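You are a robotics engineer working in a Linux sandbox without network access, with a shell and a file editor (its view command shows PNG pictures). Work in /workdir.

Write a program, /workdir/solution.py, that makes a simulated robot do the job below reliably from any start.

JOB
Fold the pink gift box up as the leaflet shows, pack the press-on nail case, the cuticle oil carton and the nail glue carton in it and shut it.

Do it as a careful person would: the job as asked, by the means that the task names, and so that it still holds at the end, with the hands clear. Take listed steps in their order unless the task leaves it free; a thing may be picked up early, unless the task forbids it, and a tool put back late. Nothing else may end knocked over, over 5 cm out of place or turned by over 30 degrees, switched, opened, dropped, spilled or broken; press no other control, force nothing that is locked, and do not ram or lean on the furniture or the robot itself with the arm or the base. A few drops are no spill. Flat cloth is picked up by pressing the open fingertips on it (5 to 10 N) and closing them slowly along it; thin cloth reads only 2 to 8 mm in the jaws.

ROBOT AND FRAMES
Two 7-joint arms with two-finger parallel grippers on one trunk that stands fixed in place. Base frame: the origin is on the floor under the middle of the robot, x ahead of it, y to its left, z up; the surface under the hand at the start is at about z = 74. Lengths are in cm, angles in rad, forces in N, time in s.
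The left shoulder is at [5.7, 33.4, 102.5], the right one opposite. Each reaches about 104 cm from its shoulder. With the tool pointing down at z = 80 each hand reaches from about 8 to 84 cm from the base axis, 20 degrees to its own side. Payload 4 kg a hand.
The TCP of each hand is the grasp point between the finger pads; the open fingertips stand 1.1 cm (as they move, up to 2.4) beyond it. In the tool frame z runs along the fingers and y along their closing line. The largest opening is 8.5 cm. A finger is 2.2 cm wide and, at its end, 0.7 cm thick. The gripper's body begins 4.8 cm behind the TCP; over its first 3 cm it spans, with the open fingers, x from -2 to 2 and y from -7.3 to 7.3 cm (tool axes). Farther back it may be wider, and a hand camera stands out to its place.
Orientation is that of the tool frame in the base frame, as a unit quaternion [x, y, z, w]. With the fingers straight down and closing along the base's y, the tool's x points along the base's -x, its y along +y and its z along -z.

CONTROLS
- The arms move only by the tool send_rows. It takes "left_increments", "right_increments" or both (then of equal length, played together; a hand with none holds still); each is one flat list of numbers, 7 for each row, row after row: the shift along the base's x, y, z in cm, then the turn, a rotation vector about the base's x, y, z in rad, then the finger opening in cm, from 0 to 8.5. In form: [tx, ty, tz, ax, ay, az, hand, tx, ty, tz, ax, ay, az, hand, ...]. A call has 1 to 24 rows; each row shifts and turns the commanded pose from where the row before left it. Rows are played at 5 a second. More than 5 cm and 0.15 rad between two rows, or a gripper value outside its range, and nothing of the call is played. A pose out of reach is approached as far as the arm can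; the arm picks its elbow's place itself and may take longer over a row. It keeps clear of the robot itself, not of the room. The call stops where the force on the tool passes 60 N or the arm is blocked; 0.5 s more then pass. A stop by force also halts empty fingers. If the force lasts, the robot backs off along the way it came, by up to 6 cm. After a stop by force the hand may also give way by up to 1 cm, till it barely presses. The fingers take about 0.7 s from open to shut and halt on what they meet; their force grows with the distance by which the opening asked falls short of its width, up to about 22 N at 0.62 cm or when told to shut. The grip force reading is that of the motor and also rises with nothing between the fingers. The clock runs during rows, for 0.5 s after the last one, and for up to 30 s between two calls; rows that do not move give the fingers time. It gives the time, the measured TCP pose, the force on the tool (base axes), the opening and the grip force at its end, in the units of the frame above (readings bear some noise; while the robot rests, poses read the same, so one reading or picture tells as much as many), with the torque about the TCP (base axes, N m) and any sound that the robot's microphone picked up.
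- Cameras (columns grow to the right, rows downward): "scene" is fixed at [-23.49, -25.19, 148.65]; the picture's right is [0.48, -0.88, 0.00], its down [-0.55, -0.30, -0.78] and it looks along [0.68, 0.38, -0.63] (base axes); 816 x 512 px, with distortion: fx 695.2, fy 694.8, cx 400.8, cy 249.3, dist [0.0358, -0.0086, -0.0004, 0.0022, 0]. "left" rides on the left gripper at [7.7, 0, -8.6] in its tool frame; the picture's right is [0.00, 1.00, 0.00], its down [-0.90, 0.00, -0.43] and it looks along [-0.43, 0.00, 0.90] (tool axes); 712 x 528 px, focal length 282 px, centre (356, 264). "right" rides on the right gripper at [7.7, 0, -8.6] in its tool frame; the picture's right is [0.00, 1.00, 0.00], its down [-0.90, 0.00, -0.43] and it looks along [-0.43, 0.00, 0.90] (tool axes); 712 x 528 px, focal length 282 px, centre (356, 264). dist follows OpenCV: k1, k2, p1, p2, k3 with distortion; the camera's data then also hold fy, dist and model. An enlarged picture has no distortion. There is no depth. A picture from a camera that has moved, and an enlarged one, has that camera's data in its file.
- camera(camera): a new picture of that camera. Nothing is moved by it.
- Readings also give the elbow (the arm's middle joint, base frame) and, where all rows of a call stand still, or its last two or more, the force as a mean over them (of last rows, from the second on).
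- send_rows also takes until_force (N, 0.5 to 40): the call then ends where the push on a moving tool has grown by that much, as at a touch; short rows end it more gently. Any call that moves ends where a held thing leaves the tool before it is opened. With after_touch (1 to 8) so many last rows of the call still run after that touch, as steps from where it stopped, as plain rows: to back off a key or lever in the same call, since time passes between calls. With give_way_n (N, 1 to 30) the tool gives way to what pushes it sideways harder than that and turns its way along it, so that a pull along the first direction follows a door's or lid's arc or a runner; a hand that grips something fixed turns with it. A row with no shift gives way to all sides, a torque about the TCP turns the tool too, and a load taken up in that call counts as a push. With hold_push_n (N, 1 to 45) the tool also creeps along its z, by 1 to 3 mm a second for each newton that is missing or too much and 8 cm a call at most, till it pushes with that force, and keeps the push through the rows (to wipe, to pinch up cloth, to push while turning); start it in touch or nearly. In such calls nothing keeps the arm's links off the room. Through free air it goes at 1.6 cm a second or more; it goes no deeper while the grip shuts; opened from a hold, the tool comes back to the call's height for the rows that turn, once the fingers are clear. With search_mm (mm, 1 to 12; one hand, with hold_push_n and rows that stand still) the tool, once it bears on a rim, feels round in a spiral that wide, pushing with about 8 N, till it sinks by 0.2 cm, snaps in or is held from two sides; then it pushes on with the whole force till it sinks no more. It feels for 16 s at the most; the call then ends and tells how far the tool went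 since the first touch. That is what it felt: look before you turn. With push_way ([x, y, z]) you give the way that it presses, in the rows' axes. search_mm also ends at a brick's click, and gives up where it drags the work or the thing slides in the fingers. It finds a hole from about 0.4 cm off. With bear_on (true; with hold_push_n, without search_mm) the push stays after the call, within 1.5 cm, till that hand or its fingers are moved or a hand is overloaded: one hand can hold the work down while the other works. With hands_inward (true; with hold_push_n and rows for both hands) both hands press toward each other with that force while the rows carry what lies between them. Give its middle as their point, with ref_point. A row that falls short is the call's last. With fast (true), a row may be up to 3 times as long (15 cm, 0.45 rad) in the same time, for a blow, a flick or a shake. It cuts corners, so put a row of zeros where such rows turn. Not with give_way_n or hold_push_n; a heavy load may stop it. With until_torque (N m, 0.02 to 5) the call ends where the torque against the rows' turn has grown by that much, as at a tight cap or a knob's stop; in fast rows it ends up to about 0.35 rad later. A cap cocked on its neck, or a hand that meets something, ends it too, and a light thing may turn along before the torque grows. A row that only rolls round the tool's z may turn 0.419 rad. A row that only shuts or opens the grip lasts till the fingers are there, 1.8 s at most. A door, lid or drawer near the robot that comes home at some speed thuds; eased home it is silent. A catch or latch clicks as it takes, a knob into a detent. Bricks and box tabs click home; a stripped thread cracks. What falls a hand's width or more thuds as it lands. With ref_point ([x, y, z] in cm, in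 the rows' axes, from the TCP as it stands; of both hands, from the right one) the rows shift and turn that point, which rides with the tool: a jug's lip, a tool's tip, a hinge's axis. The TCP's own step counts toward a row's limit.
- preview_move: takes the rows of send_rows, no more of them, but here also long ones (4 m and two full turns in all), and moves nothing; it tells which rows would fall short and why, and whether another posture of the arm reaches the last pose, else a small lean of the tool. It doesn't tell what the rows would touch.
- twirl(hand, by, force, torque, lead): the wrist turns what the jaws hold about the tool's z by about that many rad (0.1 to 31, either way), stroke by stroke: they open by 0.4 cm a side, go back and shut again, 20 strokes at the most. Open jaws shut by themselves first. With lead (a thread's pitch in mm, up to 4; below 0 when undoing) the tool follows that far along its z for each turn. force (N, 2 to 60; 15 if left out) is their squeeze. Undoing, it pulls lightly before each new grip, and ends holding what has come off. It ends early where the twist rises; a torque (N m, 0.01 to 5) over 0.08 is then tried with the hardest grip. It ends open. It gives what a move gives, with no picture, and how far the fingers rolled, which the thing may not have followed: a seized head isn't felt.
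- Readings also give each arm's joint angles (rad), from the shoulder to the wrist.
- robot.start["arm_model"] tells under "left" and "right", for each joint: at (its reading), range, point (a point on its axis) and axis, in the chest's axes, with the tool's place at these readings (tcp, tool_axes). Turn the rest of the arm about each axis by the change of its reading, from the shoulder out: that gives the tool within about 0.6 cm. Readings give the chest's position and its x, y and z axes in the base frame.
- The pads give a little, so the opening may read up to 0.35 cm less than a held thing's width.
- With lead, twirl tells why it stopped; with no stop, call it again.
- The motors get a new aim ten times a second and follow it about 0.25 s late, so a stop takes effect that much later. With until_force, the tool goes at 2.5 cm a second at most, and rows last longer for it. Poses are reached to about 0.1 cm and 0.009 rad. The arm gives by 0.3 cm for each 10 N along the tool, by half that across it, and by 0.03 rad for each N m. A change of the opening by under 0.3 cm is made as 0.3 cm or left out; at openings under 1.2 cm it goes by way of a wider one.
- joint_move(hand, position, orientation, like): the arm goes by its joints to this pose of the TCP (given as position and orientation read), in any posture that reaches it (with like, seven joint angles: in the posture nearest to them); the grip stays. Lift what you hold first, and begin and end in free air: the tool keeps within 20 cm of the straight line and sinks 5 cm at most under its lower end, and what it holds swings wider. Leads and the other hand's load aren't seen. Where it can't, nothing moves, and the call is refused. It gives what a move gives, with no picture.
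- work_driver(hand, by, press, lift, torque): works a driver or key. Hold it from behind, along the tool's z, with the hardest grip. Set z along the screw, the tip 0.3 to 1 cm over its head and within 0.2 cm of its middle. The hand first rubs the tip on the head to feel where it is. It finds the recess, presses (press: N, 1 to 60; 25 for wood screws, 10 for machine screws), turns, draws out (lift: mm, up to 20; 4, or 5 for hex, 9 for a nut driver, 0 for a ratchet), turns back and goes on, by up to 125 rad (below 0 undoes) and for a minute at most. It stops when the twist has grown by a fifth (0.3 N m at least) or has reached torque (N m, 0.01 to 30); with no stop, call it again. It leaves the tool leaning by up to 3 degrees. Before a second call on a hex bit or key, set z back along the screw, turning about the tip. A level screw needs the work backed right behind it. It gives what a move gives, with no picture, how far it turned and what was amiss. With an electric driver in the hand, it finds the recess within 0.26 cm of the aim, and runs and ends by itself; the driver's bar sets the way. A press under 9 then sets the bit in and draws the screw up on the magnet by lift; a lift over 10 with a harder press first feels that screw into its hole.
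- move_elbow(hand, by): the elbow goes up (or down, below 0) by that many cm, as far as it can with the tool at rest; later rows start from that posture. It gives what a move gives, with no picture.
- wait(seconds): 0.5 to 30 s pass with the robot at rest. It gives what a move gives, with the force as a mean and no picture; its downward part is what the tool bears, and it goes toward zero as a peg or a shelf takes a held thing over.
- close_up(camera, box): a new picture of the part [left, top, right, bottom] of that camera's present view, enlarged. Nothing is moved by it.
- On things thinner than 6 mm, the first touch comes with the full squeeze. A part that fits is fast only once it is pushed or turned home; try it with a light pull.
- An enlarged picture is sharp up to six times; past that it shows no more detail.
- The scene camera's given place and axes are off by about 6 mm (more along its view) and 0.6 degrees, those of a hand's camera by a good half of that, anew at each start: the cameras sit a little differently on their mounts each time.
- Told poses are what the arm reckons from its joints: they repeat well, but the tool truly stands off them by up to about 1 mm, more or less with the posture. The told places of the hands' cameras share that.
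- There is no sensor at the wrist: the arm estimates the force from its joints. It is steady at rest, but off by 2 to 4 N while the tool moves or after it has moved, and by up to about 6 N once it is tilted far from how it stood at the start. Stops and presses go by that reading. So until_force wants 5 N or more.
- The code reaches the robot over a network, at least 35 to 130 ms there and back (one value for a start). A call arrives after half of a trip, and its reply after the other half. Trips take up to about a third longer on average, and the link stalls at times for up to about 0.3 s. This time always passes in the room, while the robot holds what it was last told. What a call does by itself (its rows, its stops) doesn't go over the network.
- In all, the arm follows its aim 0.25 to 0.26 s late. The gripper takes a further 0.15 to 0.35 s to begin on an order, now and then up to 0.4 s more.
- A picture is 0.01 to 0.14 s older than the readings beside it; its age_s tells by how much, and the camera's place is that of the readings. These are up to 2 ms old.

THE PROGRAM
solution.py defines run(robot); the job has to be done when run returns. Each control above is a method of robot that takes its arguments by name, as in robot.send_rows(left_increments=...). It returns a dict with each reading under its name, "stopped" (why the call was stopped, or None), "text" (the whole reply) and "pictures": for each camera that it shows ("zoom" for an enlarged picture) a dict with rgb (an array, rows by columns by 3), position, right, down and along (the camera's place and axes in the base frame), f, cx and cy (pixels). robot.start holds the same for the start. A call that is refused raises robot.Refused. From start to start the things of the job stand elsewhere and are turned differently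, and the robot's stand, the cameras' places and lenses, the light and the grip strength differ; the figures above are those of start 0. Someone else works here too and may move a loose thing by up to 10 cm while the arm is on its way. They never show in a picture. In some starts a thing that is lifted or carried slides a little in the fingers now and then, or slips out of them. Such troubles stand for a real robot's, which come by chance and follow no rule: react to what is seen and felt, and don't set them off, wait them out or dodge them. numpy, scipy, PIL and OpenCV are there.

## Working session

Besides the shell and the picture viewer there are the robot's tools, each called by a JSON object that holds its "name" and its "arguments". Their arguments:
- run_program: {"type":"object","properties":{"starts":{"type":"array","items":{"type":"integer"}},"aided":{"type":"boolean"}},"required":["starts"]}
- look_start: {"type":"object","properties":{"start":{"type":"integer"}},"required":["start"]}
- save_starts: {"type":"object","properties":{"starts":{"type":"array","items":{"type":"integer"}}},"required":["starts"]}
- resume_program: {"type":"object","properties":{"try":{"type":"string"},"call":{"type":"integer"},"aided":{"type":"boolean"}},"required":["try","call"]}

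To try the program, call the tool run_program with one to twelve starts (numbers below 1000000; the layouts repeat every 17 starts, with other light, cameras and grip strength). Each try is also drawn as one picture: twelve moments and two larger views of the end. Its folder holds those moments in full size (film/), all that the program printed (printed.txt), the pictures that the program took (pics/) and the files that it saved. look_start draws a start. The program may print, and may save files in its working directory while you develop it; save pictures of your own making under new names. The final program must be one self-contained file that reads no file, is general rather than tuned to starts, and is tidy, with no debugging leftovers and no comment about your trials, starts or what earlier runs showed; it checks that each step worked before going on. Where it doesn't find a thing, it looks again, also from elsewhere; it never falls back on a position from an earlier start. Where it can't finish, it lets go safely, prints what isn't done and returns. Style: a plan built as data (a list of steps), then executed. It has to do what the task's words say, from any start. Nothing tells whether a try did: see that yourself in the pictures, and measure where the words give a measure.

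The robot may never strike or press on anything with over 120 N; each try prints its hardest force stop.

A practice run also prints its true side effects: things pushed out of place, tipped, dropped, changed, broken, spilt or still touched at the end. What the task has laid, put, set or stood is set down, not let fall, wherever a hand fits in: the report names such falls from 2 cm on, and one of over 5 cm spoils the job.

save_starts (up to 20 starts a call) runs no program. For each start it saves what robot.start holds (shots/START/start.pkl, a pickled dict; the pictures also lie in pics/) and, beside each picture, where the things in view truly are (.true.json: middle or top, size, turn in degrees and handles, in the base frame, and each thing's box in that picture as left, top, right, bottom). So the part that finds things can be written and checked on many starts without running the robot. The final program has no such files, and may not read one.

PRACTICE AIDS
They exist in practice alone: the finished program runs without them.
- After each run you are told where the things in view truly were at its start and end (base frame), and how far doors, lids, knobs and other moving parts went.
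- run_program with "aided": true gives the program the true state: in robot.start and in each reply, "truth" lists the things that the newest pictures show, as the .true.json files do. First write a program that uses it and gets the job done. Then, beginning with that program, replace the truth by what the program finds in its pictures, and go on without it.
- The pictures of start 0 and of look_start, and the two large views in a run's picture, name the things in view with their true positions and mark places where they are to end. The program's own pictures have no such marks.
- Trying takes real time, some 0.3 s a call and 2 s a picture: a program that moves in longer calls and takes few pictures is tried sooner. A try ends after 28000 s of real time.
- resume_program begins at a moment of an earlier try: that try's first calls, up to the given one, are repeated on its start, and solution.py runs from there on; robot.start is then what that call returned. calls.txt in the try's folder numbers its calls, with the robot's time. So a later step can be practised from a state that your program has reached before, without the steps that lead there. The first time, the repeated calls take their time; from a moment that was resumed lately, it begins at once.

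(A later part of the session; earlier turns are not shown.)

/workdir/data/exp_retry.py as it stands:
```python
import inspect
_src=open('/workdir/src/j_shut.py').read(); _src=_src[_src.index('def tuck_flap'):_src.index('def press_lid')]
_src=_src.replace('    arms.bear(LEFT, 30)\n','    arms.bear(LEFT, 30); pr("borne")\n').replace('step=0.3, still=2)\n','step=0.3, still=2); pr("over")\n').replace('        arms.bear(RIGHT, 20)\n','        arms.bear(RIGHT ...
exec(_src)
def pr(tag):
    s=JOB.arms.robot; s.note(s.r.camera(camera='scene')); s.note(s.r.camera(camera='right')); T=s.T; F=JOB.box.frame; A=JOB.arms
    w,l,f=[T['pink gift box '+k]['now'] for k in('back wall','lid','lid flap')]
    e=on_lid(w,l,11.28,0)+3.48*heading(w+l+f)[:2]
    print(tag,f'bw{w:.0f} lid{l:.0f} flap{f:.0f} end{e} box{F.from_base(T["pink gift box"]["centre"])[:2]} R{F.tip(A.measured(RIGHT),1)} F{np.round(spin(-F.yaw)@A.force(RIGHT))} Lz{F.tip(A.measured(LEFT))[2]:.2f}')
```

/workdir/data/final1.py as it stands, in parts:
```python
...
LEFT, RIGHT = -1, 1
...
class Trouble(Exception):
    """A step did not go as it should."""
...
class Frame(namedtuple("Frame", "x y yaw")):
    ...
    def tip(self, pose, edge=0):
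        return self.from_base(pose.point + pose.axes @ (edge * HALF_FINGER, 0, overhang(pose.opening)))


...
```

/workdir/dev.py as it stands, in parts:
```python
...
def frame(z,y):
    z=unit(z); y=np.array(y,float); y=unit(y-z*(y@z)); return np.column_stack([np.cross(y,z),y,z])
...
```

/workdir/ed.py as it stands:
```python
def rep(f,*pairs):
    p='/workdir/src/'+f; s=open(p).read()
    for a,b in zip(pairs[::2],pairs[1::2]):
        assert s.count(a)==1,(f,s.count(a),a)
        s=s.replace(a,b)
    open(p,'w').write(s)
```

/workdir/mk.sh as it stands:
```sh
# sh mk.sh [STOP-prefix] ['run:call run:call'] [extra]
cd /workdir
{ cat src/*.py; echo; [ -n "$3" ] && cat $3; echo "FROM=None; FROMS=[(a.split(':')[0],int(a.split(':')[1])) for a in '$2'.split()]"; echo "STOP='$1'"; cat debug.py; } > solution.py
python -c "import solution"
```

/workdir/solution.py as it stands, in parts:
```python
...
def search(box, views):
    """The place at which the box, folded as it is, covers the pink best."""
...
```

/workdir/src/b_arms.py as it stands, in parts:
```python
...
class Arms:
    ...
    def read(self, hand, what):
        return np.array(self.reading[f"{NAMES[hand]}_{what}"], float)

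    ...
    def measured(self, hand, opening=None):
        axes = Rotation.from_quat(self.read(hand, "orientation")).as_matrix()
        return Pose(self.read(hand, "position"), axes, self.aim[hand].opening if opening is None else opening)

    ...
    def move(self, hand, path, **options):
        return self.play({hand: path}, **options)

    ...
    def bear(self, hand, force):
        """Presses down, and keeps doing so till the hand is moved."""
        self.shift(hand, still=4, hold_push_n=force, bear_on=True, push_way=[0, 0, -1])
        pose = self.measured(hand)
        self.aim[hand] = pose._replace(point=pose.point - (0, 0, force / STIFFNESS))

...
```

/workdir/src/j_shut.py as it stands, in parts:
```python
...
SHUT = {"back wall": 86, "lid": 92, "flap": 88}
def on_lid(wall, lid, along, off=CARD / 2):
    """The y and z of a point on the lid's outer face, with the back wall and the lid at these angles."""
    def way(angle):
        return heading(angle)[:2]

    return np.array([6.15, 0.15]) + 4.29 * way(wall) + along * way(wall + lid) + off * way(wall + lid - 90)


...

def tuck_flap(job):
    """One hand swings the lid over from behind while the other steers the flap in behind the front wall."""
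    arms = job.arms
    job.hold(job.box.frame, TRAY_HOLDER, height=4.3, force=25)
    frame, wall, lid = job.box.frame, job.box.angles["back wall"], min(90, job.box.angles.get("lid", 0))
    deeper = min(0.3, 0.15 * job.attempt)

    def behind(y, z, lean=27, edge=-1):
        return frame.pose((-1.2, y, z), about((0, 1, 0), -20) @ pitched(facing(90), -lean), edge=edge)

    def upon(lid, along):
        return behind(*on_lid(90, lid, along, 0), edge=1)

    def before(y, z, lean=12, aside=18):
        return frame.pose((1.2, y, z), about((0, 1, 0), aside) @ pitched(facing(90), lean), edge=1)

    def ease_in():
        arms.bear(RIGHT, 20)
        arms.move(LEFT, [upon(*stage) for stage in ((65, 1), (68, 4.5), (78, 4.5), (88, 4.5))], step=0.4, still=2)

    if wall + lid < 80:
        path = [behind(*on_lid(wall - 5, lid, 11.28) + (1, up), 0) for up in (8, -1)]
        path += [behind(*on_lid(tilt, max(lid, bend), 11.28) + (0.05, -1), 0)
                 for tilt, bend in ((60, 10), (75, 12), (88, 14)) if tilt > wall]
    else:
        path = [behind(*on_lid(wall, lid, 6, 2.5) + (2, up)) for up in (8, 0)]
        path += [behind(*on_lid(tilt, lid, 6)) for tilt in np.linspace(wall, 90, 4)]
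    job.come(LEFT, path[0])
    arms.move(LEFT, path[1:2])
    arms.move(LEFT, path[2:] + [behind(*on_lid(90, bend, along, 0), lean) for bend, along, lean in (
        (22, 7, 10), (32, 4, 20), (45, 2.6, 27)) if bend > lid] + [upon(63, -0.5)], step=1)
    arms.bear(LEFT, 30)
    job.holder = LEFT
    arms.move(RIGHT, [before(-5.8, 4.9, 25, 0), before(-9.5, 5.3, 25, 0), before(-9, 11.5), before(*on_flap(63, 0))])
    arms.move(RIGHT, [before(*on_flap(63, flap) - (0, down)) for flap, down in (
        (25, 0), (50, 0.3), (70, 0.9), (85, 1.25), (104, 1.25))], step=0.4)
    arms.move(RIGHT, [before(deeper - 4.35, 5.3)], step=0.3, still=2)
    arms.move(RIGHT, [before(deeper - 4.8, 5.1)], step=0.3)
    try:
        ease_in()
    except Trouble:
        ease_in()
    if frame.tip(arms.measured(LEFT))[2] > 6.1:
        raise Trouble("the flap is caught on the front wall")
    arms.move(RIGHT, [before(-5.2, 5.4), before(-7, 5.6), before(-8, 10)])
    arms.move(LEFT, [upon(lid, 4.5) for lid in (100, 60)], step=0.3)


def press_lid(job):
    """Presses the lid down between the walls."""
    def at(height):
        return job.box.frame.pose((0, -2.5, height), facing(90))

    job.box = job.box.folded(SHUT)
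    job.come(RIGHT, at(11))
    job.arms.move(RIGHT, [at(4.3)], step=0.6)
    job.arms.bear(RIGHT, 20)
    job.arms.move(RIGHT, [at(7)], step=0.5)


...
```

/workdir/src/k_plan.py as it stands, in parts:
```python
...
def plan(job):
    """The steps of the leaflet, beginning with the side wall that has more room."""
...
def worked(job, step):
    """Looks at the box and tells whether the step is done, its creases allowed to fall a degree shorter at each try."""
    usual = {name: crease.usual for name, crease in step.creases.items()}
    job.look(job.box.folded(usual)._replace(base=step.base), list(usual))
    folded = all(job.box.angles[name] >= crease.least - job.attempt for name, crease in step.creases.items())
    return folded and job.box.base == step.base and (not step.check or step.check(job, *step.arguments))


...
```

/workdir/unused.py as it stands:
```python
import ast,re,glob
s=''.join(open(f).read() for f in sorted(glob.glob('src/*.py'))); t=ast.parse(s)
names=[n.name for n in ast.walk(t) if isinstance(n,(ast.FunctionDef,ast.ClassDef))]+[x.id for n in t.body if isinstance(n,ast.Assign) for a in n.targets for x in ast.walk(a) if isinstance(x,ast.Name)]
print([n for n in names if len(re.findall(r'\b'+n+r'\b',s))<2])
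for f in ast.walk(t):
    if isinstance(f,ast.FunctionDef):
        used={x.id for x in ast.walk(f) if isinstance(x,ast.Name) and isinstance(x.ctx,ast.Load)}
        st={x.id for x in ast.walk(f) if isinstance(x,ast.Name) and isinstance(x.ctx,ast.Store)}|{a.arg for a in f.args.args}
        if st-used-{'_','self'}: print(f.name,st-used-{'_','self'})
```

View /workdir/pics/s.png

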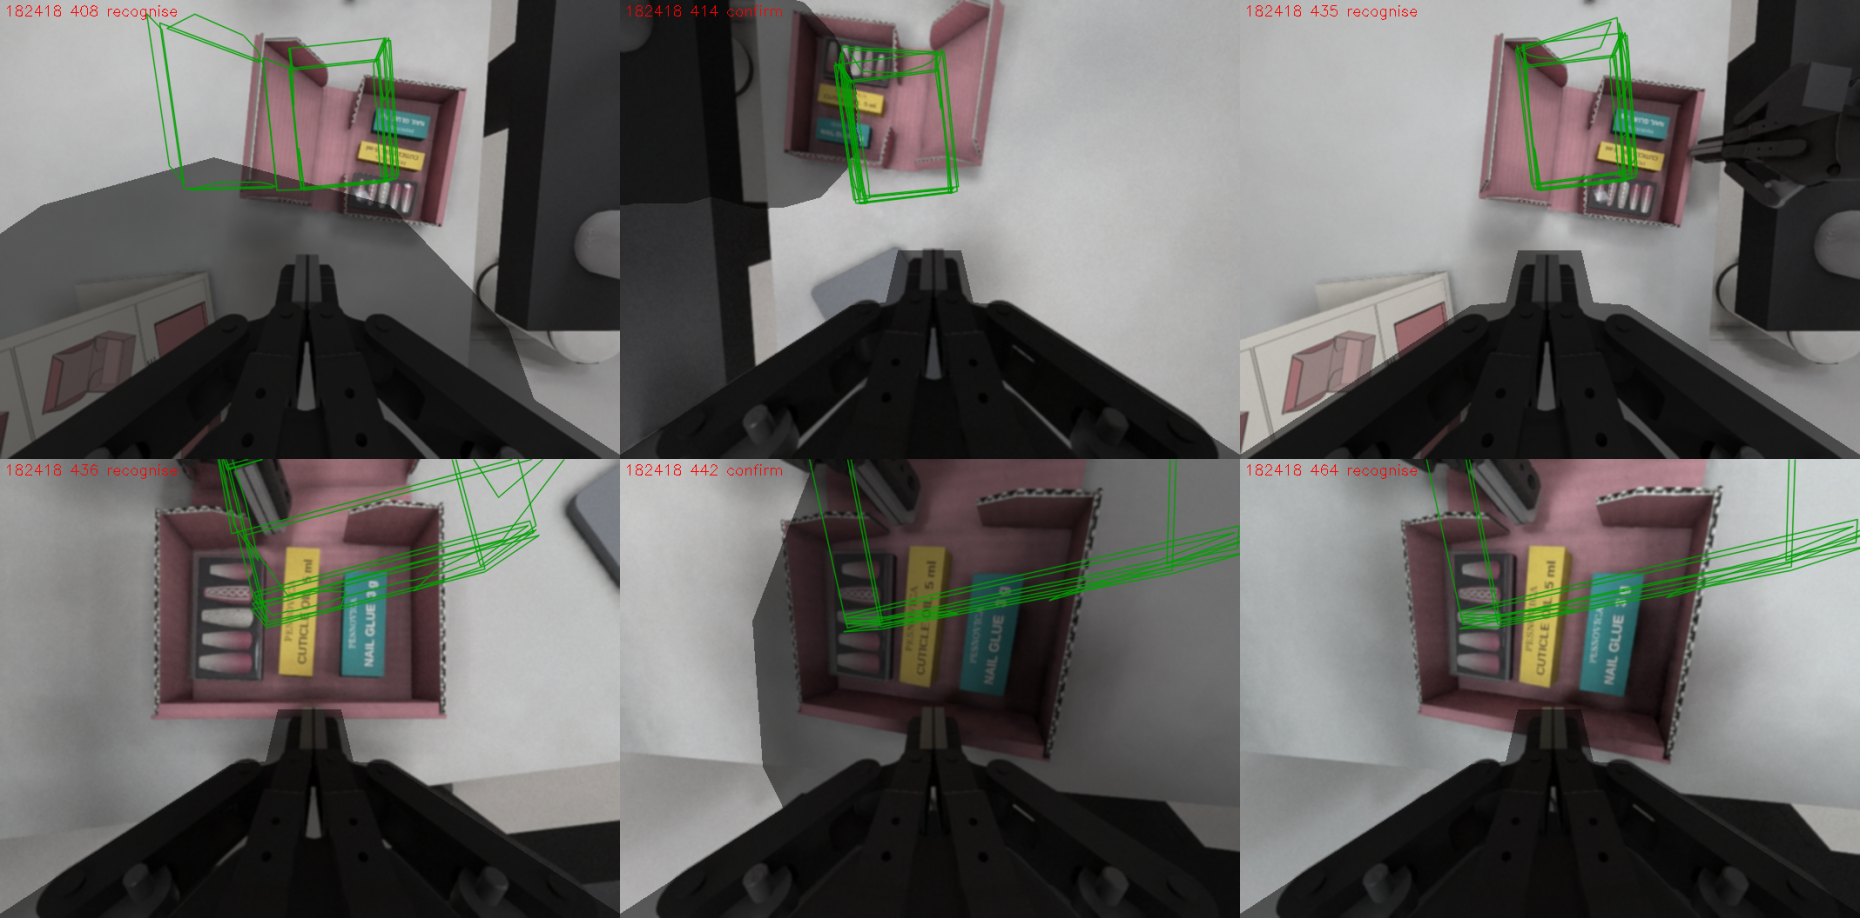

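```bash
cd /workdir; python - <<'E'
from ed import rep
rep('j_shut.py','''    if wall + lid < 80:
''','''    if lid < 20:
''','''                 for tilt, bend in ((60, 10), (75, 12), (88, 14)) if tilt > wall]
    else:
        path = [behind(*on_lid(wall, lid, 6, 2.5) + (2, up)) for up in (8, 0)]
        path += [behind(*on_lid(tilt, lid, 6)) for tilt in np.linspace(wall, 90, 4)]
''','''                 for tilt, bend in ((60, 10), (75, 12), (88, 14)) if tilt > wall]
        path += [behind(*on_lid(90, bend, along, 0), lean) for bend, along, lean in ((22, 7, 10), (32, 4, 20))]
    else:
        path = [behind(max(14, on_lid(wall, lid, 11.28)[0] + 3), z) for z in (20, 6)]
''','''    arms.move(LEFT, path[2:] + [behind(*on_lid(90, bend, along, 0), lean) for bend, along, lean in (
        (22, 7, 10), (32, 4, 20), (45, 2.6, 27)) if bend > lid] + [upon(63, -0.5)], step=1)
    arms.bear(LEFT, 30)
''','''    arms.move(LEFT, path[2:] + [behind(*on_lid(90, 45, 2.6, 0)), upon(63, -0.5)], step=1)
    arms.bear(LEFT, 30)
    if not 4 < frame.tip(arms.measured(LEFT))[2] < 5.6:
        raise Trouble("the hand has missed the lid's hinge")
''','min(90, job.box.angles.get("lid", 0))','job.box.angles.get("lid", 0)')
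E
sed -n 18,70p src/j_shut.py; cat src/b_arms.py
cat > data/exp_retry2.py <<'E'
_src=open('/workdir/src/j_shut.py').read(); _src=_src[_src.index('def tuck_flap'):_src.index('def press_lid')]
_src=_src.replace('    arms = job.arms\n','    arms = job.arms\n    if job.attempt==0: worked(job,plan(job)[-2]); print("seen",{k:round(job.box.angles[k]) for k in SHUT})\n').replace('    arms.move(LEFT, path[1:2])\n','    arms.move(LEFT, path[1:2]); pr("down")\n').replace('    arms.bear(LEFT, 30)\n','    arms.bear(LEFT, 30); pr("borne")\n').replace('step=0.3, still=2)\n','step=0.3, still=2); pr("over")\n').replace('        arms.bear(RIGHT, 20)\n','        arms.bear(RIGHT, 20); pr("guide")\n').replace('    if frame.tip(arms.measured(LEFT))','    pr("eased")\n    if frame.tip(arms.measured(LEFT))')
exec(_src)
E
sed -n '/^def pr/,$p' data/exp_retry.py >> data/exp_retry2.py
sh mk.sh '' '088_start182418:381' data/exp_retry2.py; grep -n 'camera' runs/097_start182418/calls.txt | sed -n 1,70p | awk '{printf "%s %s %s %s | ", $1,$2,$3,$4}'
```

```text
def tuck_flap(job):
    """One hand swings the lid over from behind while the other steers the flap in behind the front wall."""
    arms = job.arms
    job.hold(job.box.frame, TRAY_HOLDER, height=4.3, force=25)
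    frame, wall, lid = job.box.frame, job.box.angles["back wall"], job.box.angles.get("lid", 0)
    deeper = min(0.3, 0.15 * job.attempt)

    def behind(y, z, lean=27, edge=-1):
        return frame.pose((-1.2, y, z), about((0, 1, 0), -20) @ pitched(facing(90), -lean), edge=edge)

    def upon(lid, along):
        return behind(*on_lid(90, lid, along, 0), edge=1)

    def before(y, z, lean=12, aside=18):
        return frame.pose((1.2, y, z), about((0, 1, 0), aside) @ pitched(facing(90), lean), edge=1)

    def ease_in():
        arms.bear(RIGHT, 20)
        arms.move(LEFT, [upon(*stage) for stage in ((65, 1), (68, 4.5), (78, 4.5), (88, 4.5))], step=0.4, still=2)

    if lid < 20:
        path = [behind(*on_lid(wall - 5, lid, 11.28) + (1, up), 0) for up in (8, -1)]
        path += [behind(*on_lid(tilt, max(lid, bend), 11.28) + (0.05, -1), 0)
                 for tilt, bend in ((60, 10), (75, 12), (88, 14)) if tilt > wall]
        path += [behind(*on_lid(90, bend, along, 0), lean) for bend, along, lean in ((22, 7, 10), (32, 4, 20))]
    else:
        path = [behind(max(14, on_lid(wall, lid, 11.28)[0] + 3), z) for z in (20, 6)]
    job.come(LEFT, path[0])
    arms.move(LEFT, path[1:2])
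    arms.move(LEFT, path[2:] + [behind(*on_lid(90, 45, 2.6, 0)), upon(63, -0.5)], step=1)
    arms.bear(LEFT, 30)
    if not 4 < frame.tip(arms.measured(LEFT))[2] < 5.6:
        raise Trouble("the hand has missed the lid's hinge")
    job.holder = LEFT
    arms.move(RIGHT, [before(-5.8, 4.9, 25, 0), before(-9.5, 5.3, 25, 0), before(-9, 11.5), before(*on_flap(63, 0))])
    arms.move(RIGHT, [before(*on_flap(63, flap) - (0, down)) for flap, down in (
        (25, 0), (50, 0.3), (70, 0.9), (85, 1.25), (104, 1.25))], step=0.4)
    arms.move(RIGHT, [before(deeper - 4.35, 5.3)], step=0.3, still=2)
    arms.move(RIGHT, [before(deeper - 4.8, 5.1)], step=0.3)
    try:
        ease_in()
    except Trouble:
        ease_in()
    if frame.tip(arms.measured(LEFT))[2] > 6.1:
        raise Trouble("the flap is caught on the front wall")
    arms.move(RIGHT, [before(-5.2, 5.4), before(-7, 5.6), before(-8, 10)])
    arms.move(LEFT, [upon(lid, 4.5) for lid in (100, 60)], step=0.3)


def press_lid(job):
    """Presses the lid down between the walls."""
    def at(height):
# ---------------------------------------------------------------- the arms

class Arms:
    """Plays paths of poses on the robot and keeps track of what it was told."""

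    def __init__(self, robot):
        self.robot = robot
        self.reading = robot.start
        self.clicks = 0
        self.aim = {hand: self.measured(hand, min(8.5, max(0.0, self.width(hand)))) for hand in NAMES}

    def call(self, control, **arguments):
        """Works one of the robot's controls, keeps its reply and counts the clicks heard."""
        self.reading = getattr(self.robot, control)(**arguments)
        self.clicks += self.reading["text"].count("click")

    def read(self, hand, what):
        return np.array(self.reading[f"{NAMES[hand]}_{what}"], float)

    def width(self, hand):
        return float(self.read(hand, "grip_width"))

    def holds(self, hand):
        return self.width(hand) > self.aim[hand].opening + 0.1

    def measured(self, hand, opening=None):
        axes = Rotation.from_quat(self.read(hand, "orientation")).as_matrix()
        return Pose(self.read(hand, "position"), axes, self.aim[hand].opening if opening is None else opening)

    def rows(self, paths, step, still):
        """The rows for each hand's path, and for each row the number of the pose that it leads to."""
        rows, goals = {hand: [] for hand in paths}, []
        for index, poses in enumerate(zip(*paths.values())):
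            legs = {}
            for hand, end in zip(paths, poses):
                turn = Rotation.from_matrix(end.axes @ self.aim[hand].axes.T).as_rotvec()
                legs[hand] = np.r_[end.point - self.aim[hand].point, turn]
                self.aim[hand] = end
            count = math.ceil(max(max(np.linalg.norm(leg[:3]) / step, np.linalg.norm(leg[3:]) / 0.14, 0.5)
                                  for leg in legs.values()) - 1e-6)
            goals += [index] * count
            for hand, leg in legs.items():
                rows[hand] += [[*(leg / count), self.aim[hand].opening]] * count
        rows = {hand: np.array(rows[hand] + [[0] * 6 + [self.aim[hand].opening]] * still) for hand in paths}
        return rows, goals + goals[-1:] * still

    def play(self, paths, step=3.0, still=0, **options):
        """Moves the hands along their paths, and goes on where only something slid off the fingers.

        Tells whether a touch that was asked for ended the move."""
        rows, goals = self.rows(paths, step, still)
        for first in range(0, len(goals), 24):
            part = {f"{NAMES[hand]}_increments": rows[hand][first:first + 24].ravel().tolist() for hand in rows}
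            self.call("send_rows", **part, **options)
            stop = self.reading["stopped"]
            if stop or "out of reach" in self.reading["text"]:
                self.aim.update({hand: self.measured(hand) for hand in rows})
                slip = re.search(r"row (\d+).*left the tool", stop or "")
                if slip:
                    goal = goals[min(first + int(slip[1]), len(goals)) - 1]
                    return self.play({hand: path[goal:] for hand, path in paths.items()}, step, still, **options)
                if stop and "until_force" in options:
                    return True
                raise Trouble(stop or "a pose was out of reach")
        return False

    def move(self, hand, path, **options):
        return self.play({hand: path}, **options)

    def shift(self, hand, by=(0, 0, 0), opening=None, **options):
        aim = self.aim[hand]
        return self.move(hand, [Pose(aim.point + by, aim.axes, aim.opening if opening is None else opening)], **options)

    def rise(self, hand, height, **options):
        """Goes straight up till the fingertips are that high over the table."""
        self.shift(hand, (0, 0, max(0.0, height - BASE.tip(self.aim[hand])[2])), **options)

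    def feel(self, hand, pose, step=0.25):
        """Creeps toward a pose and tells whether something was met on the way."""
        return self.move(hand, [pose], step=step, until_force=6)

    def lower(self, hand, pose, height, step=0.4):
        """Feels down toward a pose and tells whether the fingertips come to rest on something below this height.

        A touch higher up is tried again, as the force reading can mislead."""
        for _ in range(3):
            met = self.feel(hand, pose, step)
            if BASE.tip(self.measured(hand))[2] < height:
                return met
        return False

    def swing(self, hand, pose):
        """Goes through free air to a pose, the camera passing round by the front."""
        start = self.aim[hand]
        middle = (start.point + pose.point) / 2
        camera = bearing(hand, *middle[:2])[0] + (roll(hand, start) + roll(hand, pose)) / 2
        via = [Pose(middle, facing(camera), pose.opening)] if abs(roll(hand, start) - roll(hand, pose)) > 120 else []
        self.move(hand, via + [pose], step=4.5)

    def bear(self, hand, force):
        """Presses down, and keeps doing so till the hand is moved."""
        self.shift(hand, still=4, hold_push_n=force, bear_on=True, push_way=[0, 0, -1])
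        pose = self.measured(hand)
        self.aim[hand] = pose._replace(point=pose.point - (0, 0, force / STIFFNESS))

    def let_go(self, hand):
        """Sets down and releases whatever the fingers hold."""
        if self.holds(hand):
            aim = self.aim[hand]
            self.feel(hand, aim._replace(point=aim.point - (0, 0, BASE.tip(aim)[2])), step=0.35)
            self.shift(hand, opening=min(8.5, self.width(hand) + 1), still=3)

    def wait(self, seconds):
        self.call("wait", seconds=seconds)

    def station(self, hand, pose):
        """Goes through free air to a pose, in a posture that leaves the wrist room to roll."""
        way = bearing(hand, *wrist(pose)[:2])[0]
        last = hand * math.radians(roll(hand, pose))
        elbow = np.interp(last, (-2.5, -1.9), (0.0, -0.3))
        like = [hand * math.radians(way) - elbow, 0.7, elbow, 1.5, -0.6 * elbow, 1.0, last + 0.8 * elbow]
        try:
            self.call("joint_move", hand=NAMES[hand], position=pose.point.tolist(), like=np.clip(like, -3, 3).tolist(),
                      orientation=Rotation.from_matrix(pose.axes).as_quat().tolist())
        except self.robot.Refused:
            self.swing(hand, pose)
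            return
        if self.reading["stopped"]:
            self.aim[hand] = self.measured(hand)
            raise Trouble(self.reading["stopped"])
        self.aim[hand] = pose._replace(opening=self.aim[hand].opening)
        if pose.opening != self.aim[hand].opening:
            self.move(hand, [pose], still=2)

    def picture(self, hand):
        return self.robot.camera(camera=NAMES[hand])["pictures"][NAMES[hand]]


4:4 5.0 s camera | 5:5 5.2 s camera | 8:8 25.1 s camera | 9:9 25.3 s camera | 12:12 40.1 s camera | 13:13 40.2 s camera | 19:19 52.9 s camera | 36:36 87.4 s camera | 37:37 87.6 s camera | 52:52 126.7 s camera | 53:53 126.8 s camera | 59:59 140.1 s camera | 76:76 178.3 s camera | 77:77 178.5 s camera | 83:83 192.8 s camera | 102:102 243.9 s camera | 103:103 244.1 s camera | 110:110 260.5 s camera | 129:129 311.6 s camera | 130:130 311.8 s camera | 137:137 327.6 s camera | 154:154 375.7 s camera | 155:155 375.8 s camera | 162:162 392.3 s camera | 194:194 460.1 s camera | 195:195 460.2 s camera | 210:210 500.5 s camera | 211:211 500.6 s camera | 217:217 515.4 s camera | 230:230 556.2 s camera | 231:231 556.4 s camera | 237:237 570.5 s camera | 254:254 608.2 s camera | 255:255 608.4 s camera | 261:261 624.4 s camera | 278:278 670.3 s camera | 279:279 670.5 s camera | 286:286 687.0 s camera | 303:303 726.7 s camera | 304:304 726.8 s camera | 314:314 754.2 s camera | 315:315 754.4 s camera | 317:317 759.4 s camera | 319:319 762.0 s camera | 326:326 774.0 s camera | 328:328 775.6 s camera | 338:338 794.2 s camera | 339:339 794.4 s camera | 341:341 797.9 s camera | 343:343 800.6 s camera | 350:350 811.8 s camera | 352:352 813.2 s camera | 359:359 828.7 s camera | 360:360 828.8 s camera | 362:362 832.4 s camera | 364:364 835.2 s camera | 371:371 846.0 s camera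 | 373:373 847.4 s camera | 380:380 862.5 s camera | 381:381 862.6 s camera | 382:382 862.8 s camera | 383:383 863.0 s camera | 389:389 873.8 s camera | 396:396 890.4 s camera | 397:397 890.6 s camera | 401:401 898.3 s camera | 402:402 898.4 s camera | 405:405 901.2 s camera | 406:406 901.3 s camera | 413:413 917.9 s camera | 
```

```bash
cd /workdir; grep -h 'shift<bear<tuck_flap  l' runs/08[0-9]*/log.txt runs/09*/log.txt | sed 's/.* l\[\([^]]*\)\].*/\1/' | awk '{printf "%s ", $3}'; echo; awk '$1>405' runs/097_start182418/calls.txt | awk '{ if (p=="joint_move" && $4=="camera") print $1+1, $2; p=$4}'
```

```text
4.91 4.72 4.88 4.76 4.91 4.91 4.85 4.84 4.81 4.94 4.85 4.84 4.85 4.8 4.85 4.83 4.85 5. 4.87 4.82 4.94 4.86 4.96 5.08 4.88 4.86 4.85 2.27 2.3 2.4 6.03 
414 917.9
450 982.5
487 1054.4
524 1131.4
548 1186.0
557 1209.5
```

{"name": "resume_program", "arguments": {"try": "097_start182418", "call": 414, "aided": true}}

```text
start 182418: the program ran to its end; ended at 1018 s after 56 calls; force stops 0; side effects: none; picture: runs/098_start182418/film.png
truly, at the start (base frame, cm): pink gift box middle [52.8, 23.2, 74.1], turned -105.0 degrees; press-on nail case middle [45.3, -18.6, 75.6], turned 117.0 degrees; pink gift box inside top [53.0, 23.1, 74.3], turned -105.0 degrees; cuticle oil carton middle [41.7, -11.4, 75.8], turned 27.0 degrees; nail glue carton middle [38.7, -5.3, 75.6], turned 27.0 degrees; order board middle [42.1, -12.1, 74.4], turned 27.0 degrees; pink gift box front wall middle [44.8, 25.3, 74.1], turned to -0.0 degrees (shut 90.0, open 0.0); pink gift box wall top middle [42.4, 26.0, 74.1], turned to -0.0 degrees (shut 90.0, open 0.0); pink gift box inner wall middle [40.0, 26.6, 74.1], turned to -0.0 degrees (shut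 90.0, open 0.0); pink gift box right side middle [50.1, 13.2, 74.1], turned to 0.0 degrees (shut 90.0, open 0.0); pink gift box right front ear middle [41.9, 15.4, 74.1], turned to -0.0 degrees (shut 90.0, open 0.0); pink gift box left side middle [55.5, 33.1, 74.1], turned to 0.0 degrees (shut 90.0, open 0.0); pink gift box left front ear middle [47.3, 35.3, 74.1], turned to -0.0 degrees (shut 90.0, open 0.0); pink gift box back wall middle [60.8, 21.0, 74.1], turned to -0.0 degrees (shut 90.0, open 0.0); pink gift box right back ear middle [58.1, 11.1, 74.1], turned to 0.0 degrees (shut 90.0, open 0.0); pink gift box left back ear middle [63.5, 30.9, 74.1], turned to 0.0 degrees (shut 90.0, open 0.0)
truly, at the end (base frame, cm): pink gift box middle [45.2, 16.8, 74.1], turned -83.0 degrees; pink gift box inside top [45.4, 16.8, 74.3], turned -83.0 degrees; pink gift box left lid wing middle [44.9, 24.4, 76.5], turned to 92.2 degrees (shut 90.0, open 0.0); pink gift box right lid wing middle [46.6, 9.2, 76.5], turned to 90.9 degrees (shut 90.0, open 0.0); pink gift box left side middle [44.3, 24.9, 76.3], turned to 90.2 degrees (shut 90.0, open 0.0); pink gift box right side middle [46.1, 8.7, 76.3], turned to 89.8 degrees (shut 90.0, open 0.0); pink gift box lid middle [45.9, 16.9, 78.1], turned to 96.0 degrees (shut 90.0, open 0.0); pink gift box wall top middle [39.4, 16.1, 78.5], turned to 90.5 degrees (shut 90.0, open 0.0); pink gift box inner wall middle [39.8, 16.2, 76.3], turned to 88.9 degrees (shut 90.0, open 0.0); pink gift box front wall middle [39.1, 16.1, 76.3], turned to 89.3 degrees (shut 90.0, open 0.0); pink gift box back wall middle [51.4, 17.5, 76.3], turned to 87.3 degrees (shut 90.0, open 0.0); pink gift box lid flap middle [40.2, 16.2, 76.1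], turned to 83.1 degrees (shut 90.0, open 0.0); order board middle [42.1, -12.1, 74.4], turned 27.0 degrees; gift box leaflet middle [70.6, 58.8, 87.3], turned -84.0 degrees
truly, parts that move: pink gift box front wall turns from 90 (shut) to 0 (open) degrees: -0 at the start, -0 to 90.6 on the way, 89.3 at the end; pink gift box wall top turns from 90 (shut) to 0 (open) degrees: -0 at the start, -0 to 91.4 on the way, 90.5 at the end; pink gift box inner wall turns from 90 (shut) to 0 (open) degrees: -0 at the start, -0 to 88.9 on the way, 88.9 at the end; pink gift box right side turns from 90 (shut) to 0 (open) degrees: 0 at the start, 0 to 89.8 on the way, 89.8 at the end; pink gift box right front ear turns from 90 (shut) to 0 (open) degrees: -0 at the start, -0 to -0 on the way, -0 at the end; pink gift box left side turns from 90 (shut) to 0 (open) degrees: 0 at the start, 0 to 90.2 on the way, 90.2 at the end; pink gift box left front ear turns from 90 (shut) to 0 (open) degrees: -0 at the start, -0 to -0 on the way, -0 at the end; pink gift box back wall turns from 90 (shut) to 0 (open) degrees: -0 at the start, -0 to 90.6 on the way, 87.3 at the end
seen {'back wall': 84, 'lid': 79, 'flap': 75}
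down bw49 lid44 flap59 end[ 5.37 16.29] box[0.04 0.11] R[ 1.02 -5.23  4.89] F[ 5. -5. 25.] Lz5.58
borne bw84 lid71 flap58 end[-6.51  7.31] box[-0.06  0.12] R[ 1.   -5.19  4.89] F[ 4. -4. 24.] Lz4.99
over bw85 lid78 flap94 end[-5.05  4.41] box[-0.05  0.22] R[ 1.15 -4.71  5.2 ] F[ 0. -4.  2.] Lz4.93
guide bw85 lid78 flap92 end[-5.18  4.36] box[-0.04  0.32] R[ 1.13 -4.94  4.74] F[ 7. -7. 21.] Lz4.94
eased bw88 lid95 flap84 end[-5.13  0.31] box[-0.04  0.32] R[ 1.09 -4.93  4.74] F[ 5. -6. 19.] Lz4.92
#412 tucking the flap in: Ls=90/91 Rs=90/87 Lfe~87 Rfe~84 Lbe=89/88 Rbe=89/86 fw=89/89 wt=91/93 iw=89/87 bw=87/86 lid=96/93 flap=83/88 Lw=92/95 Rw=91/94 err[-0.02  0.11]0 @45,17,-83 g((2.9), 402) F(29, 396)
#427 pressing the lid home: err[-0.07  0.15]0 @45,17,-83 g((4.2), 417) F(21, 416)
The box is folded, packed and shut.
calls 427 t 1018 real 65
```

{"name": "resume_program", "arguments": {"try": "097_start182418", "call": 487, "aided": true}}

```text
start 182418: the program ran to its end; ended at 1397 s after 181 calls; force stops 1, the hardest at 60 N; side effects: none; picture: runs/099_start182418/film.png
truly, at the start (base frame, cm): pink gift box middle [52.8, 23.2, 74.1], turned -105.0 degrees; press-on nail case middle [45.3, -18.6, 75.6], turned 117.0 degrees; pink gift box inside top [53.0, 23.1, 74.3], turned -105.0 degrees; cuticle oil carton middle [41.7, -11.4, 75.8], turned 27.0 degrees; nail glue carton middle [38.7, -5.3, 75.6], turned 27.0 degrees; order board middle [42.1, -12.1, 74.4], turned 27.0 degrees; pink gift box front wall middle [44.8, 25.3, 74.1], turned to -0.0 degrees (shut 90.0, open 0.0); pink gift box wall top middle [42.4, 26.0, 74.1], turned to -0.0 degrees (shut 90.0, open 0.0); pink gift box inner wall middle [40.0, 26.6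, 74.1], turned to -0.0 degrees (shut 90.0, open 0.0); pink gift box right side middle [50.1, 13.2, 74.1], turned to 0.0 degrees (shut 90.0, open 0.0); pink gift box right front ear middle [41.9, 15.4, 74.1], turned to -0.0 degrees (shut 90.0, open 0.0); pink gift box left side middle [55.5, 33.1, 74.1], turned to 0.0 degrees (shut 90.0, open 0.0); pink gift box left front ear middle [47.3, 35.3, 74.1], turned to -0.0 degrees (shut 90.0, open 0.0); pink gift box back wall middle [60.8, 21.0, 74.1], turned to -0.0 degrees (shut 90.0, open 0.0); pink gift box right back ear middle [58.1, 11.1, 74.1], turned to 0.0 degrees (shut 90.0, open 0.0); pink gift box left back ear middle [63.5, 30.9, 74.1], turned to 0.0 degrees (shut 90.0, open 0.0)
truly, at the end (base frame, cm): pink gift box middle [36.5, 21.9, 74.1], turned -96.0 degrees; press-on nail case middle [36.3, 27.0, 75.1], turned 82.0 degrees; pink gift box inside top [36.7, 21.9, 74.3], turned -96.0 degrees; nail glue carton middle [34.5, 17.5, 75.1], turned -10.0 degrees; pink gift box right lid wing middle [36.1, 14.3, 77.4], turned to 92.2 degrees (shut 90.0, open 0.0); pink gift box left lid wing middle [37.6, 28.6, 77.7], turned to 126.7 degrees (shut 90.0, open 0.0); pink gift box right side middle [35.7, 13.9, 76.3], turned to 91.7 degrees (shut 90.0, open 0.0); pink gift box left side middle [37.4, 30.0, 76.3], turned to 91.7 degrees (shut 90.0, open 0.0); pink gift box lid middle [37.3, 21.9, 79.0], turned to 88.0 degrees (shut 90.0, open 0.0); pink gift box wall top middle [30.7, 22.5, 78.5], turned to 88.7 degrees (shut 90.0, open 0.0); pink gift box lid flap middle [31.6, 22.5, 77.8], turned to 89.9 degrees (shut 90.0, open 0.0); pink gift box back wall middle [42.8, 21.3, 76.3], turned to 86.6 degrees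 (shut 90.0, open 0.0); pink gift box inner wall middle [31.1, 22.5, 76.3], turned to 90.3 degrees (shut 90.0, open 0.0); pink gift box front wall middle [30.4, 22.6, 76.3], turned to 89.3 degrees (shut 90.0, open 0.0); order board middle [42.1, -12.1, 74.4], turned 27.0 degrees; gift box leaflet middle [70.6, 58.8, 87.3], turned -84.0 degrees
truly, parts that move: pink gift box front wall turns from 90 (shut) to 0 (open) degrees: -0 at the start, -0 to 90.6 on the way, 89.3 at the end; pink gift box wall top turns from 90 (shut) to 0 (open) degrees: -0 at the start, -0 to 90.9 on the way, 88.7 at the end; pink gift box inner wall turns from 90 (shut) to 0 (open) degrees: -0 at the start, -0 to 90.3 on the way, 90.3 at the end; pink gift box right side turns from 90 (shut) to 0 (open) degrees: 0 at the start, 0 to 91.8 on the way, 91.7 at the end; pink gift box right front ear turns from 90 (shut) to 0 (open) degrees: -0 at the start, -0 to -0 on the way, -0 at the end; pink gift box left side turns from 90 (shut) to 0 (open) degrees: 0 at the start, 0 to 91.8 on the way, 91.7 at the end; pink gift box left front ear turns from 90 (shut) to 0 (open) degrees: -0 at the start, -0 to 90.3 on the way, 89.5 at the end; pink gift box back wall turns from 90 (shut) to 0 (open) degrees: -0 at the start, -0.4 to 90.6 on the way, 86.6 at the end
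seen {'back wall': 8, 'lid': 44, 'flap': 49}
down bw8 lid44 flap63 end[15.96 12.77] box[-0.1   0.07] R[ 0.9  -5.29  4.91] F[ 8. -1. 25.] Lz5.63
borne bw67 lid64 flap62 end[-3.03 11.71] box[-0.34 -0.37] R[ 0.65 -5.72  4.92] F[ 6. -5. 24.] Lz6.06
tucking the flap in: the hand has missed the lid's hinge
tucking the flap in: not done yet
down bw22 lid44 flap62 end[12.61 14.75] box[0.11 0.17] R[ 1.07 -5.27  4.85] F[ 9. -2. 28.] Lz5.62
borne bw80 lid66 flap62 end[-5.47  9.11] box[0.01 0.16] R[ 0.97 -5.28  4.86] F[ 7. -2. 27.] Lz5.51
over bw84 lid73 flap100 end[-4.58  5.44] box[0.01 0.16] R[ 1.22 -4.45  5.18] F[ 1. -2.  1.] Lz5.07
guide bw84 lid73 flap90 end[-5.09  5.73] box[0.01 0.16] R[ 1.22 -4.82  4.81] F[ 9. -2. 21.] Lz5.07
guide bw86 lid65 flap93 end[-5.01  6.72] box[-0.14 -0.17] R[ 1.12 -4.87  4.86] F[10. -2. 20.] Lz5.30
eased bw91 lid78 flap110 end[-4.42  3.29] box[-0.24 -0.18] R[ 1.06 -4.98  4.87] F[ 9. -3. 19.] Lz5.89
tucking the flap in: not done yet
down bw86 lid81 flap93 end[-5.13  3.64] box[-0.05  0.12] R[ 0.97 -5.26  4.86] F[10. -3. 33.] Lz5.66
borne bw86 lid81 flap92 end[-5.15  3.69] box[-0.05  0.12] R[ 0.92 -5.28  4.87] F[ 8. -2. 32.] Lz4.93
over bw86 lid81 flap98 end[-4.81  3.56] box[-0.05  0.12] R[ 1.17 -4.55  5.16] F[ 1. -3.  3.] Lz4.90
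guide bw86 lid82 flap94 end[-5.06  3.39] box[-0.05  0.12] R[ 1.19 -4.74  4.83] F[ 7. -3. 20.] Lz4.90
eased bw86 lid82 flap96 end[-4.94  3.23] box[-0.05  0.12] R[ 1.12 -4.66  4.8 ] F[ 6. -2. 19.] Lz6.09
#460 tucking the flap in: Ls=92/91 Rs=92/87 Lfe=90/87 Rfe~84 Lbe=89/88 Rbe=89/86 fw=89/89 wt=89/93 iw=90/87 bw=86/85 lid=82/83 flap=92/82 Lw=94/95 Rw=92/94 err[0.16 0.  ]0 @37,22,-97 g((2.2), 450) F(35, 438)
  refused joint_move it found no way there; nothing moved
pressing the lid home: not done yet
pressing the lid home: not done yet
pressing the lid home: not done yet
pressing the lid home: not done yet
#535 pressing the lid home: lid=88/92 flap=90/88 Lw=127/95 err[0.11 0.09]-0 @36,22,-96 g((3.8), 462) F(36, 478)
The box is folded, packed and shut.
calls 535 t 1396 real 208
```

```bash
cd /workdir; cat src/i_pack.py; cat src/a_base.py | sed -n 1,50p
```

```text
# ---------------------------------------------------------------- packing

# A thing has its slot across the box, and is known by marks of one hue, set along it within a border.
Thing = namedtuple("Thing", "name width length slot hue marks mark_size border least_likeness")
THINGS = [
    Thing("press-on nail case", 4.8, 8.8, -3.9, "bright", 1.63 * np.arange(-2, 3), (3.45, 1.1), 0.65, 0.6),
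    Thing("cuticle oil carton", 2.2, 8.4, 1.0, "yellow", [0], (2.2, 8.4), 1.2, 0.5),
    Thing("nail glue carton", 2.8, 7.0, 4.9, "green", [0], (2.8, 7.0), 1.2, 0.5),
]
BOARD = 0.8
SLOT_Y = 0.3
GRAIN = 0.25


def likeness(view, thing, frame, bottom, reach=0):
    """How well the marks that stand out on a thing fit the picture, on a grid of places round this frame."""
    def grid(extra):
        sizes = width, length + np.ptp(thing.marks)
        across, along = (extra + int((size / 2 + thing.border) / GRAIN) for size in sizes)
        return GRAIN * np.mgrid[-across:across + 1, -along:along + 1]

    def mean(image, weights):
        return cv2.matchTemplate(image, np.float32(weights / weights.size), cv2.TM_CCORR)

    width, length = thing.mark_size
    x, y = grid(0)
    look = np.minimum(width / 2 - np.abs(x), length / 2 - np.abs(y[..., None] - thing.marks).min(axis=2))
    look = np.clip(look / GRAIN, -1, 1)
    x, y = grid(reach)
    top = sample(view.hues[thing.hue], view.project(frame.to_base(np.dstack([x, y, np.full(x.shape, bottom + 1)]))))
    variance = mean(top ** 2, np.ones_like(look)) - mean(top, np.ones_like(look)) ** 2
    return mean(top, (look - look.mean()) / look.std()) / np.sqrt(variance + 0.06 ** 2)


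def spot(view, thing, bottom, near, radius):
    """The frame, with y along its length, of a thing that lies at this height near a place, or None."""
    def cost(place):
        return -likeness(view, thing, Frame(*place), bottom).item()

    places, reach = [], int(radius / GRAIN)
    for frame in (Frame(*near[:2], yaw) for yaw in range(0, 180, 10)):
        along, across = cv2.minMaxLoc(likeness(view, thing, frame, bottom, reach))[3]
        places.append(np.array(frame.child((across - reach) * GRAIN, (along - reach) * GRAIN)))
    place = settle(cost, min(places, key=cost), 80, size=0.3)
    return Frame(*place) if -cost(place) > thing.least_likeness else None


def in_box(job, thing):
    """The frame of a thing that the lookouts last showed in the box, or None."""
    for view in job.views:
        frame = spot(view, thing, CARD, job.box.frame, 8)
        if frame and np.all(np.abs(job.box.frame.from_base(frame.to_base((0, 0, 0)))[:2]) < (8, 6)):
            return frame
    return None


def find(job, thing):
    """Looks over the table from one place after another till the thing is seen."""
    for x, y in (42, -20), (42, -32), (42, -7), (52, -16), (32, -16):
        job.arms.station(RIGHT, BASE.pose((x, y, 24), facing(90, 8, -90)))
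        frame = spot(job.view(RIGHT), thing, BOARD, (x, y + 8), 22)
        if frame:
            return frame
    raise Trouble(f"the {thing.name} is not to be seen")


def gaps(view, thing, frame):
    """How much room the cartons leave on each side of a thing's middle part."""
    others = sum(view.hues[other.hue] for other in THINGS[1:] if other is not thing) > 0.12
    x, y, _ = frame.from_base(view.on_plane(np.argwhere(without_specks(others, 80))[:, ::-1], BOARD)).T
    return {side: (side * x[(side * x > 0) & (np.abs(y) < 1.8)]).min(initial=20) - thing.width / 2 for side in NAMES}


def drag(arms, frame, by):
    """Presses lightly on a thing's top and draws it sideways."""
    arms.move(RIGHT, [frame.pose((0, 0, 5), facing(90))])
    arms.lower(RIGHT, frame.pose((0, 0, 1), facing(90)), 3.2)
    arms.bear(RIGHT, 7)
    arms.shift(RIGHT, by * heading(frame.yaw), step=0.4, still=1)
    arms.rise(RIGHT, 6)


def approach(job, thing):
    """Brings the open hand over a thing, dragging that off a close neighbour. Returns its frame."""
    frame = in_box(job, thing) or find(job, thing)
    frame = frame._replace(yaw=wrap(frame.yaw + 75, 180) - 75)
    for back in 1.5, 3.5, 0.5, 2.5:
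        job.arms.swing(RIGHT, frame.pose((0, -back, 13), facing(90), thing.width + 1.5))
        view = job.view(RIGHT)
        before, found = frame, spot(view, thing, BOARD, frame, 11)
        if found:
            frame = found._replace(yaw=before.yaw + wrap(found.yaw - before.yaw, 180))
        if found and math.dist(before[:2], found[:2]) < 2:
            side, gap = min(gaps(view, thing, frame).items(), key=lambda pair: pair[1])
            if gap > 2.4:
                return frame
            drag(job.arms, frame, side * (gap - 3.2))
            frame = frame.child(side * (gap - 3.2), 0)
    raise Trouble(f"the {thing.name} has moved")


def pick(job, thing):
    """Takes a thing across its width. Returns how far below the TCP its bottom then is."""
    arms, frame = job.arms, approach(job, thing)

    def at(height):
        return frame.pose((0, 0, height), facing(90), thing.width)._replace(opening=thing.width + 1.5)

    arms.move(RIGHT, [at(7), at(5.5)])
    if not arms.lower(RIGHT, at(-1), BOARD + 0.5):
        raise Trouble(f"the fingers do not get round the {thing.name}")
    arms.move(RIGHT, [at(BASE.tip(arms.measured(RIGHT))[2] + 0.55)])
    arms.shift(RIGHT, opening=thing.width - 0.45, still=4)
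    if not arms.holds(RIGHT):
        raise Trouble(f"the {thing.name} is not between the fingers")
    return overhang(thing.width) + 0.55


def pack(job, thing):
    """Carries a thing low over the table and the side wall and sets it down in the box."""
    arms, depth = job.arms, pick(job, thing)

    def at(x, bottom, y=0.0):
        point = job.box.frame.to_base((x, SLOT_Y + y, bottom + depth))
        return Pose(point, spin(job.box.frame.yaw) @ facing(90), arms.aim[RIGHT].opening)

    def carry(path):
        arms.move(RIGHT, path, step=2.5)
        if not arms.holds(RIGHT):
            raise Trouble(f"the {thing.name} has slipped from the fingers")

    x, y, _ = job.box.frame.from_base(arms.aim[RIGHT].point)
    height = 3.7 if x > 14 else 5.3
    carry([arms.aim[RIGHT]._replace(point=np.r_[arms.aim[RIGHT].point[:2], TABLE + height + depth])])
    if x > 8:
        carry([at(14, height)])
        job.confirm(LEFT)
        carry([at(12.5, 5.3)])
    point, axes, _ = arms.aim[RIGHT]
    held = spot(job.view(RIGHT), thing, 5.3, point, 4)
    off_centre = (held.to_base((0, 0, 0)) - point) @ axes[:, 0] if held else 0
    for y in np.array([0, -1.1, 1.1]) - off_centre:
        carry([at(thing.slot, 5.3, y)])
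        if arms.lower(RIGHT, at(thing.slot, -0.5, y), 2.6):
            arms.shift(RIGHT, (0, 0, 0.1), opening=thing.width + 0.45, still=3)
            return
        arms.rise(RIGHT, 5.8)
    raise Trouble(f"the {thing.name} does not go into the box")


def is_packed(job, thing):
    """Tells whether a thing is seen lying in its slot."""
    frame = in_box(job, thing)
    if frame is None:
        return False
    corners = job.box.frame.from_base(frame.to_base(
        [(x * thing.width / 2, y * thing.length / 2, 0) for x in (-1, 1) for y in (-1, 1)]))
    return np.all(np.abs(corners[:, :2] - (thing.slot, SLOT_Y)) < (thing.width / 2 + 1, 5.6))


"""Fold the pink mailer box as its leaflet shows, pack three things in it and shut it.

Lengths are in cm, angles in degrees and forces in N. The box frame lies on the table under the
middle of the box's floor, with x to the box's right and y toward its lid.
"""
import math
import re
from collections import namedtuple
from contextlib import contextmanager

import cv2
import numpy as np
from scipy.optimize import least_squares, minimize
from scipy.spatial.transform import Rotation

LEFT, RIGHT = -1, 1
NAMES = {LEFT: "left", RIGHT: "right"}
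TABLE = 74.0
CARD = 0.3
HALF_FINGER = 1.1
STIFFNESS = 20.0


class Trouble(Exception):
    """A step did not go as it should."""


# ---------------------------------------------------------------- geometry

Pose = namedtuple("Pose", "point axes opening")


def sin(angle):
    return np.sin(np.radians(angle))


def cos(angle):
    return np.cos(np.radians(angle))


def wrap(angle, period=360):
    return (angle + period / 2) % period - period / 2


def heading(angle):
    return np.array([cos(angle), sin(angle), 0.0])


def about(axis, angle):
    """The rotation matrix of a turn about a unit vector."""
```

```bash
cd /workdir; cat src/*.py > solution.py; cp solution.py data/final2.py; python unused.py; python -c "import solution"; awk 'length>120' solution.py | wc -l; python - <<'E'
import glob,re
used={int(re.search(r'start(\d+)',d)[1]) for d in glob.glob('runs/*start*')}
print(max(used), sorted(s%17 for s in (221012,224597,228189,231777,235359,238948,242522,246116,249697,253289,256873,260471)))
print([(s,s%17) for s in [300016+3417*i+i for i in range(17)]])
E
```

```text
['run']
has_room {'side'}
0
260471 [0, 1, 3, 6, 7, 10, 11, 12, 13, 14, 15, 16]
[(300016, 0), (303434, 1), (306852, 2), (310270, 3), (313688, 4), (317106, 5), (320524, 6), (323942, 7), (327360, 8), (330778, 9), (334196, 10), (337614, 11), (341032, 12), (344450, 13), (347868, 14), (351286, 15), (354704, 16)]
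```

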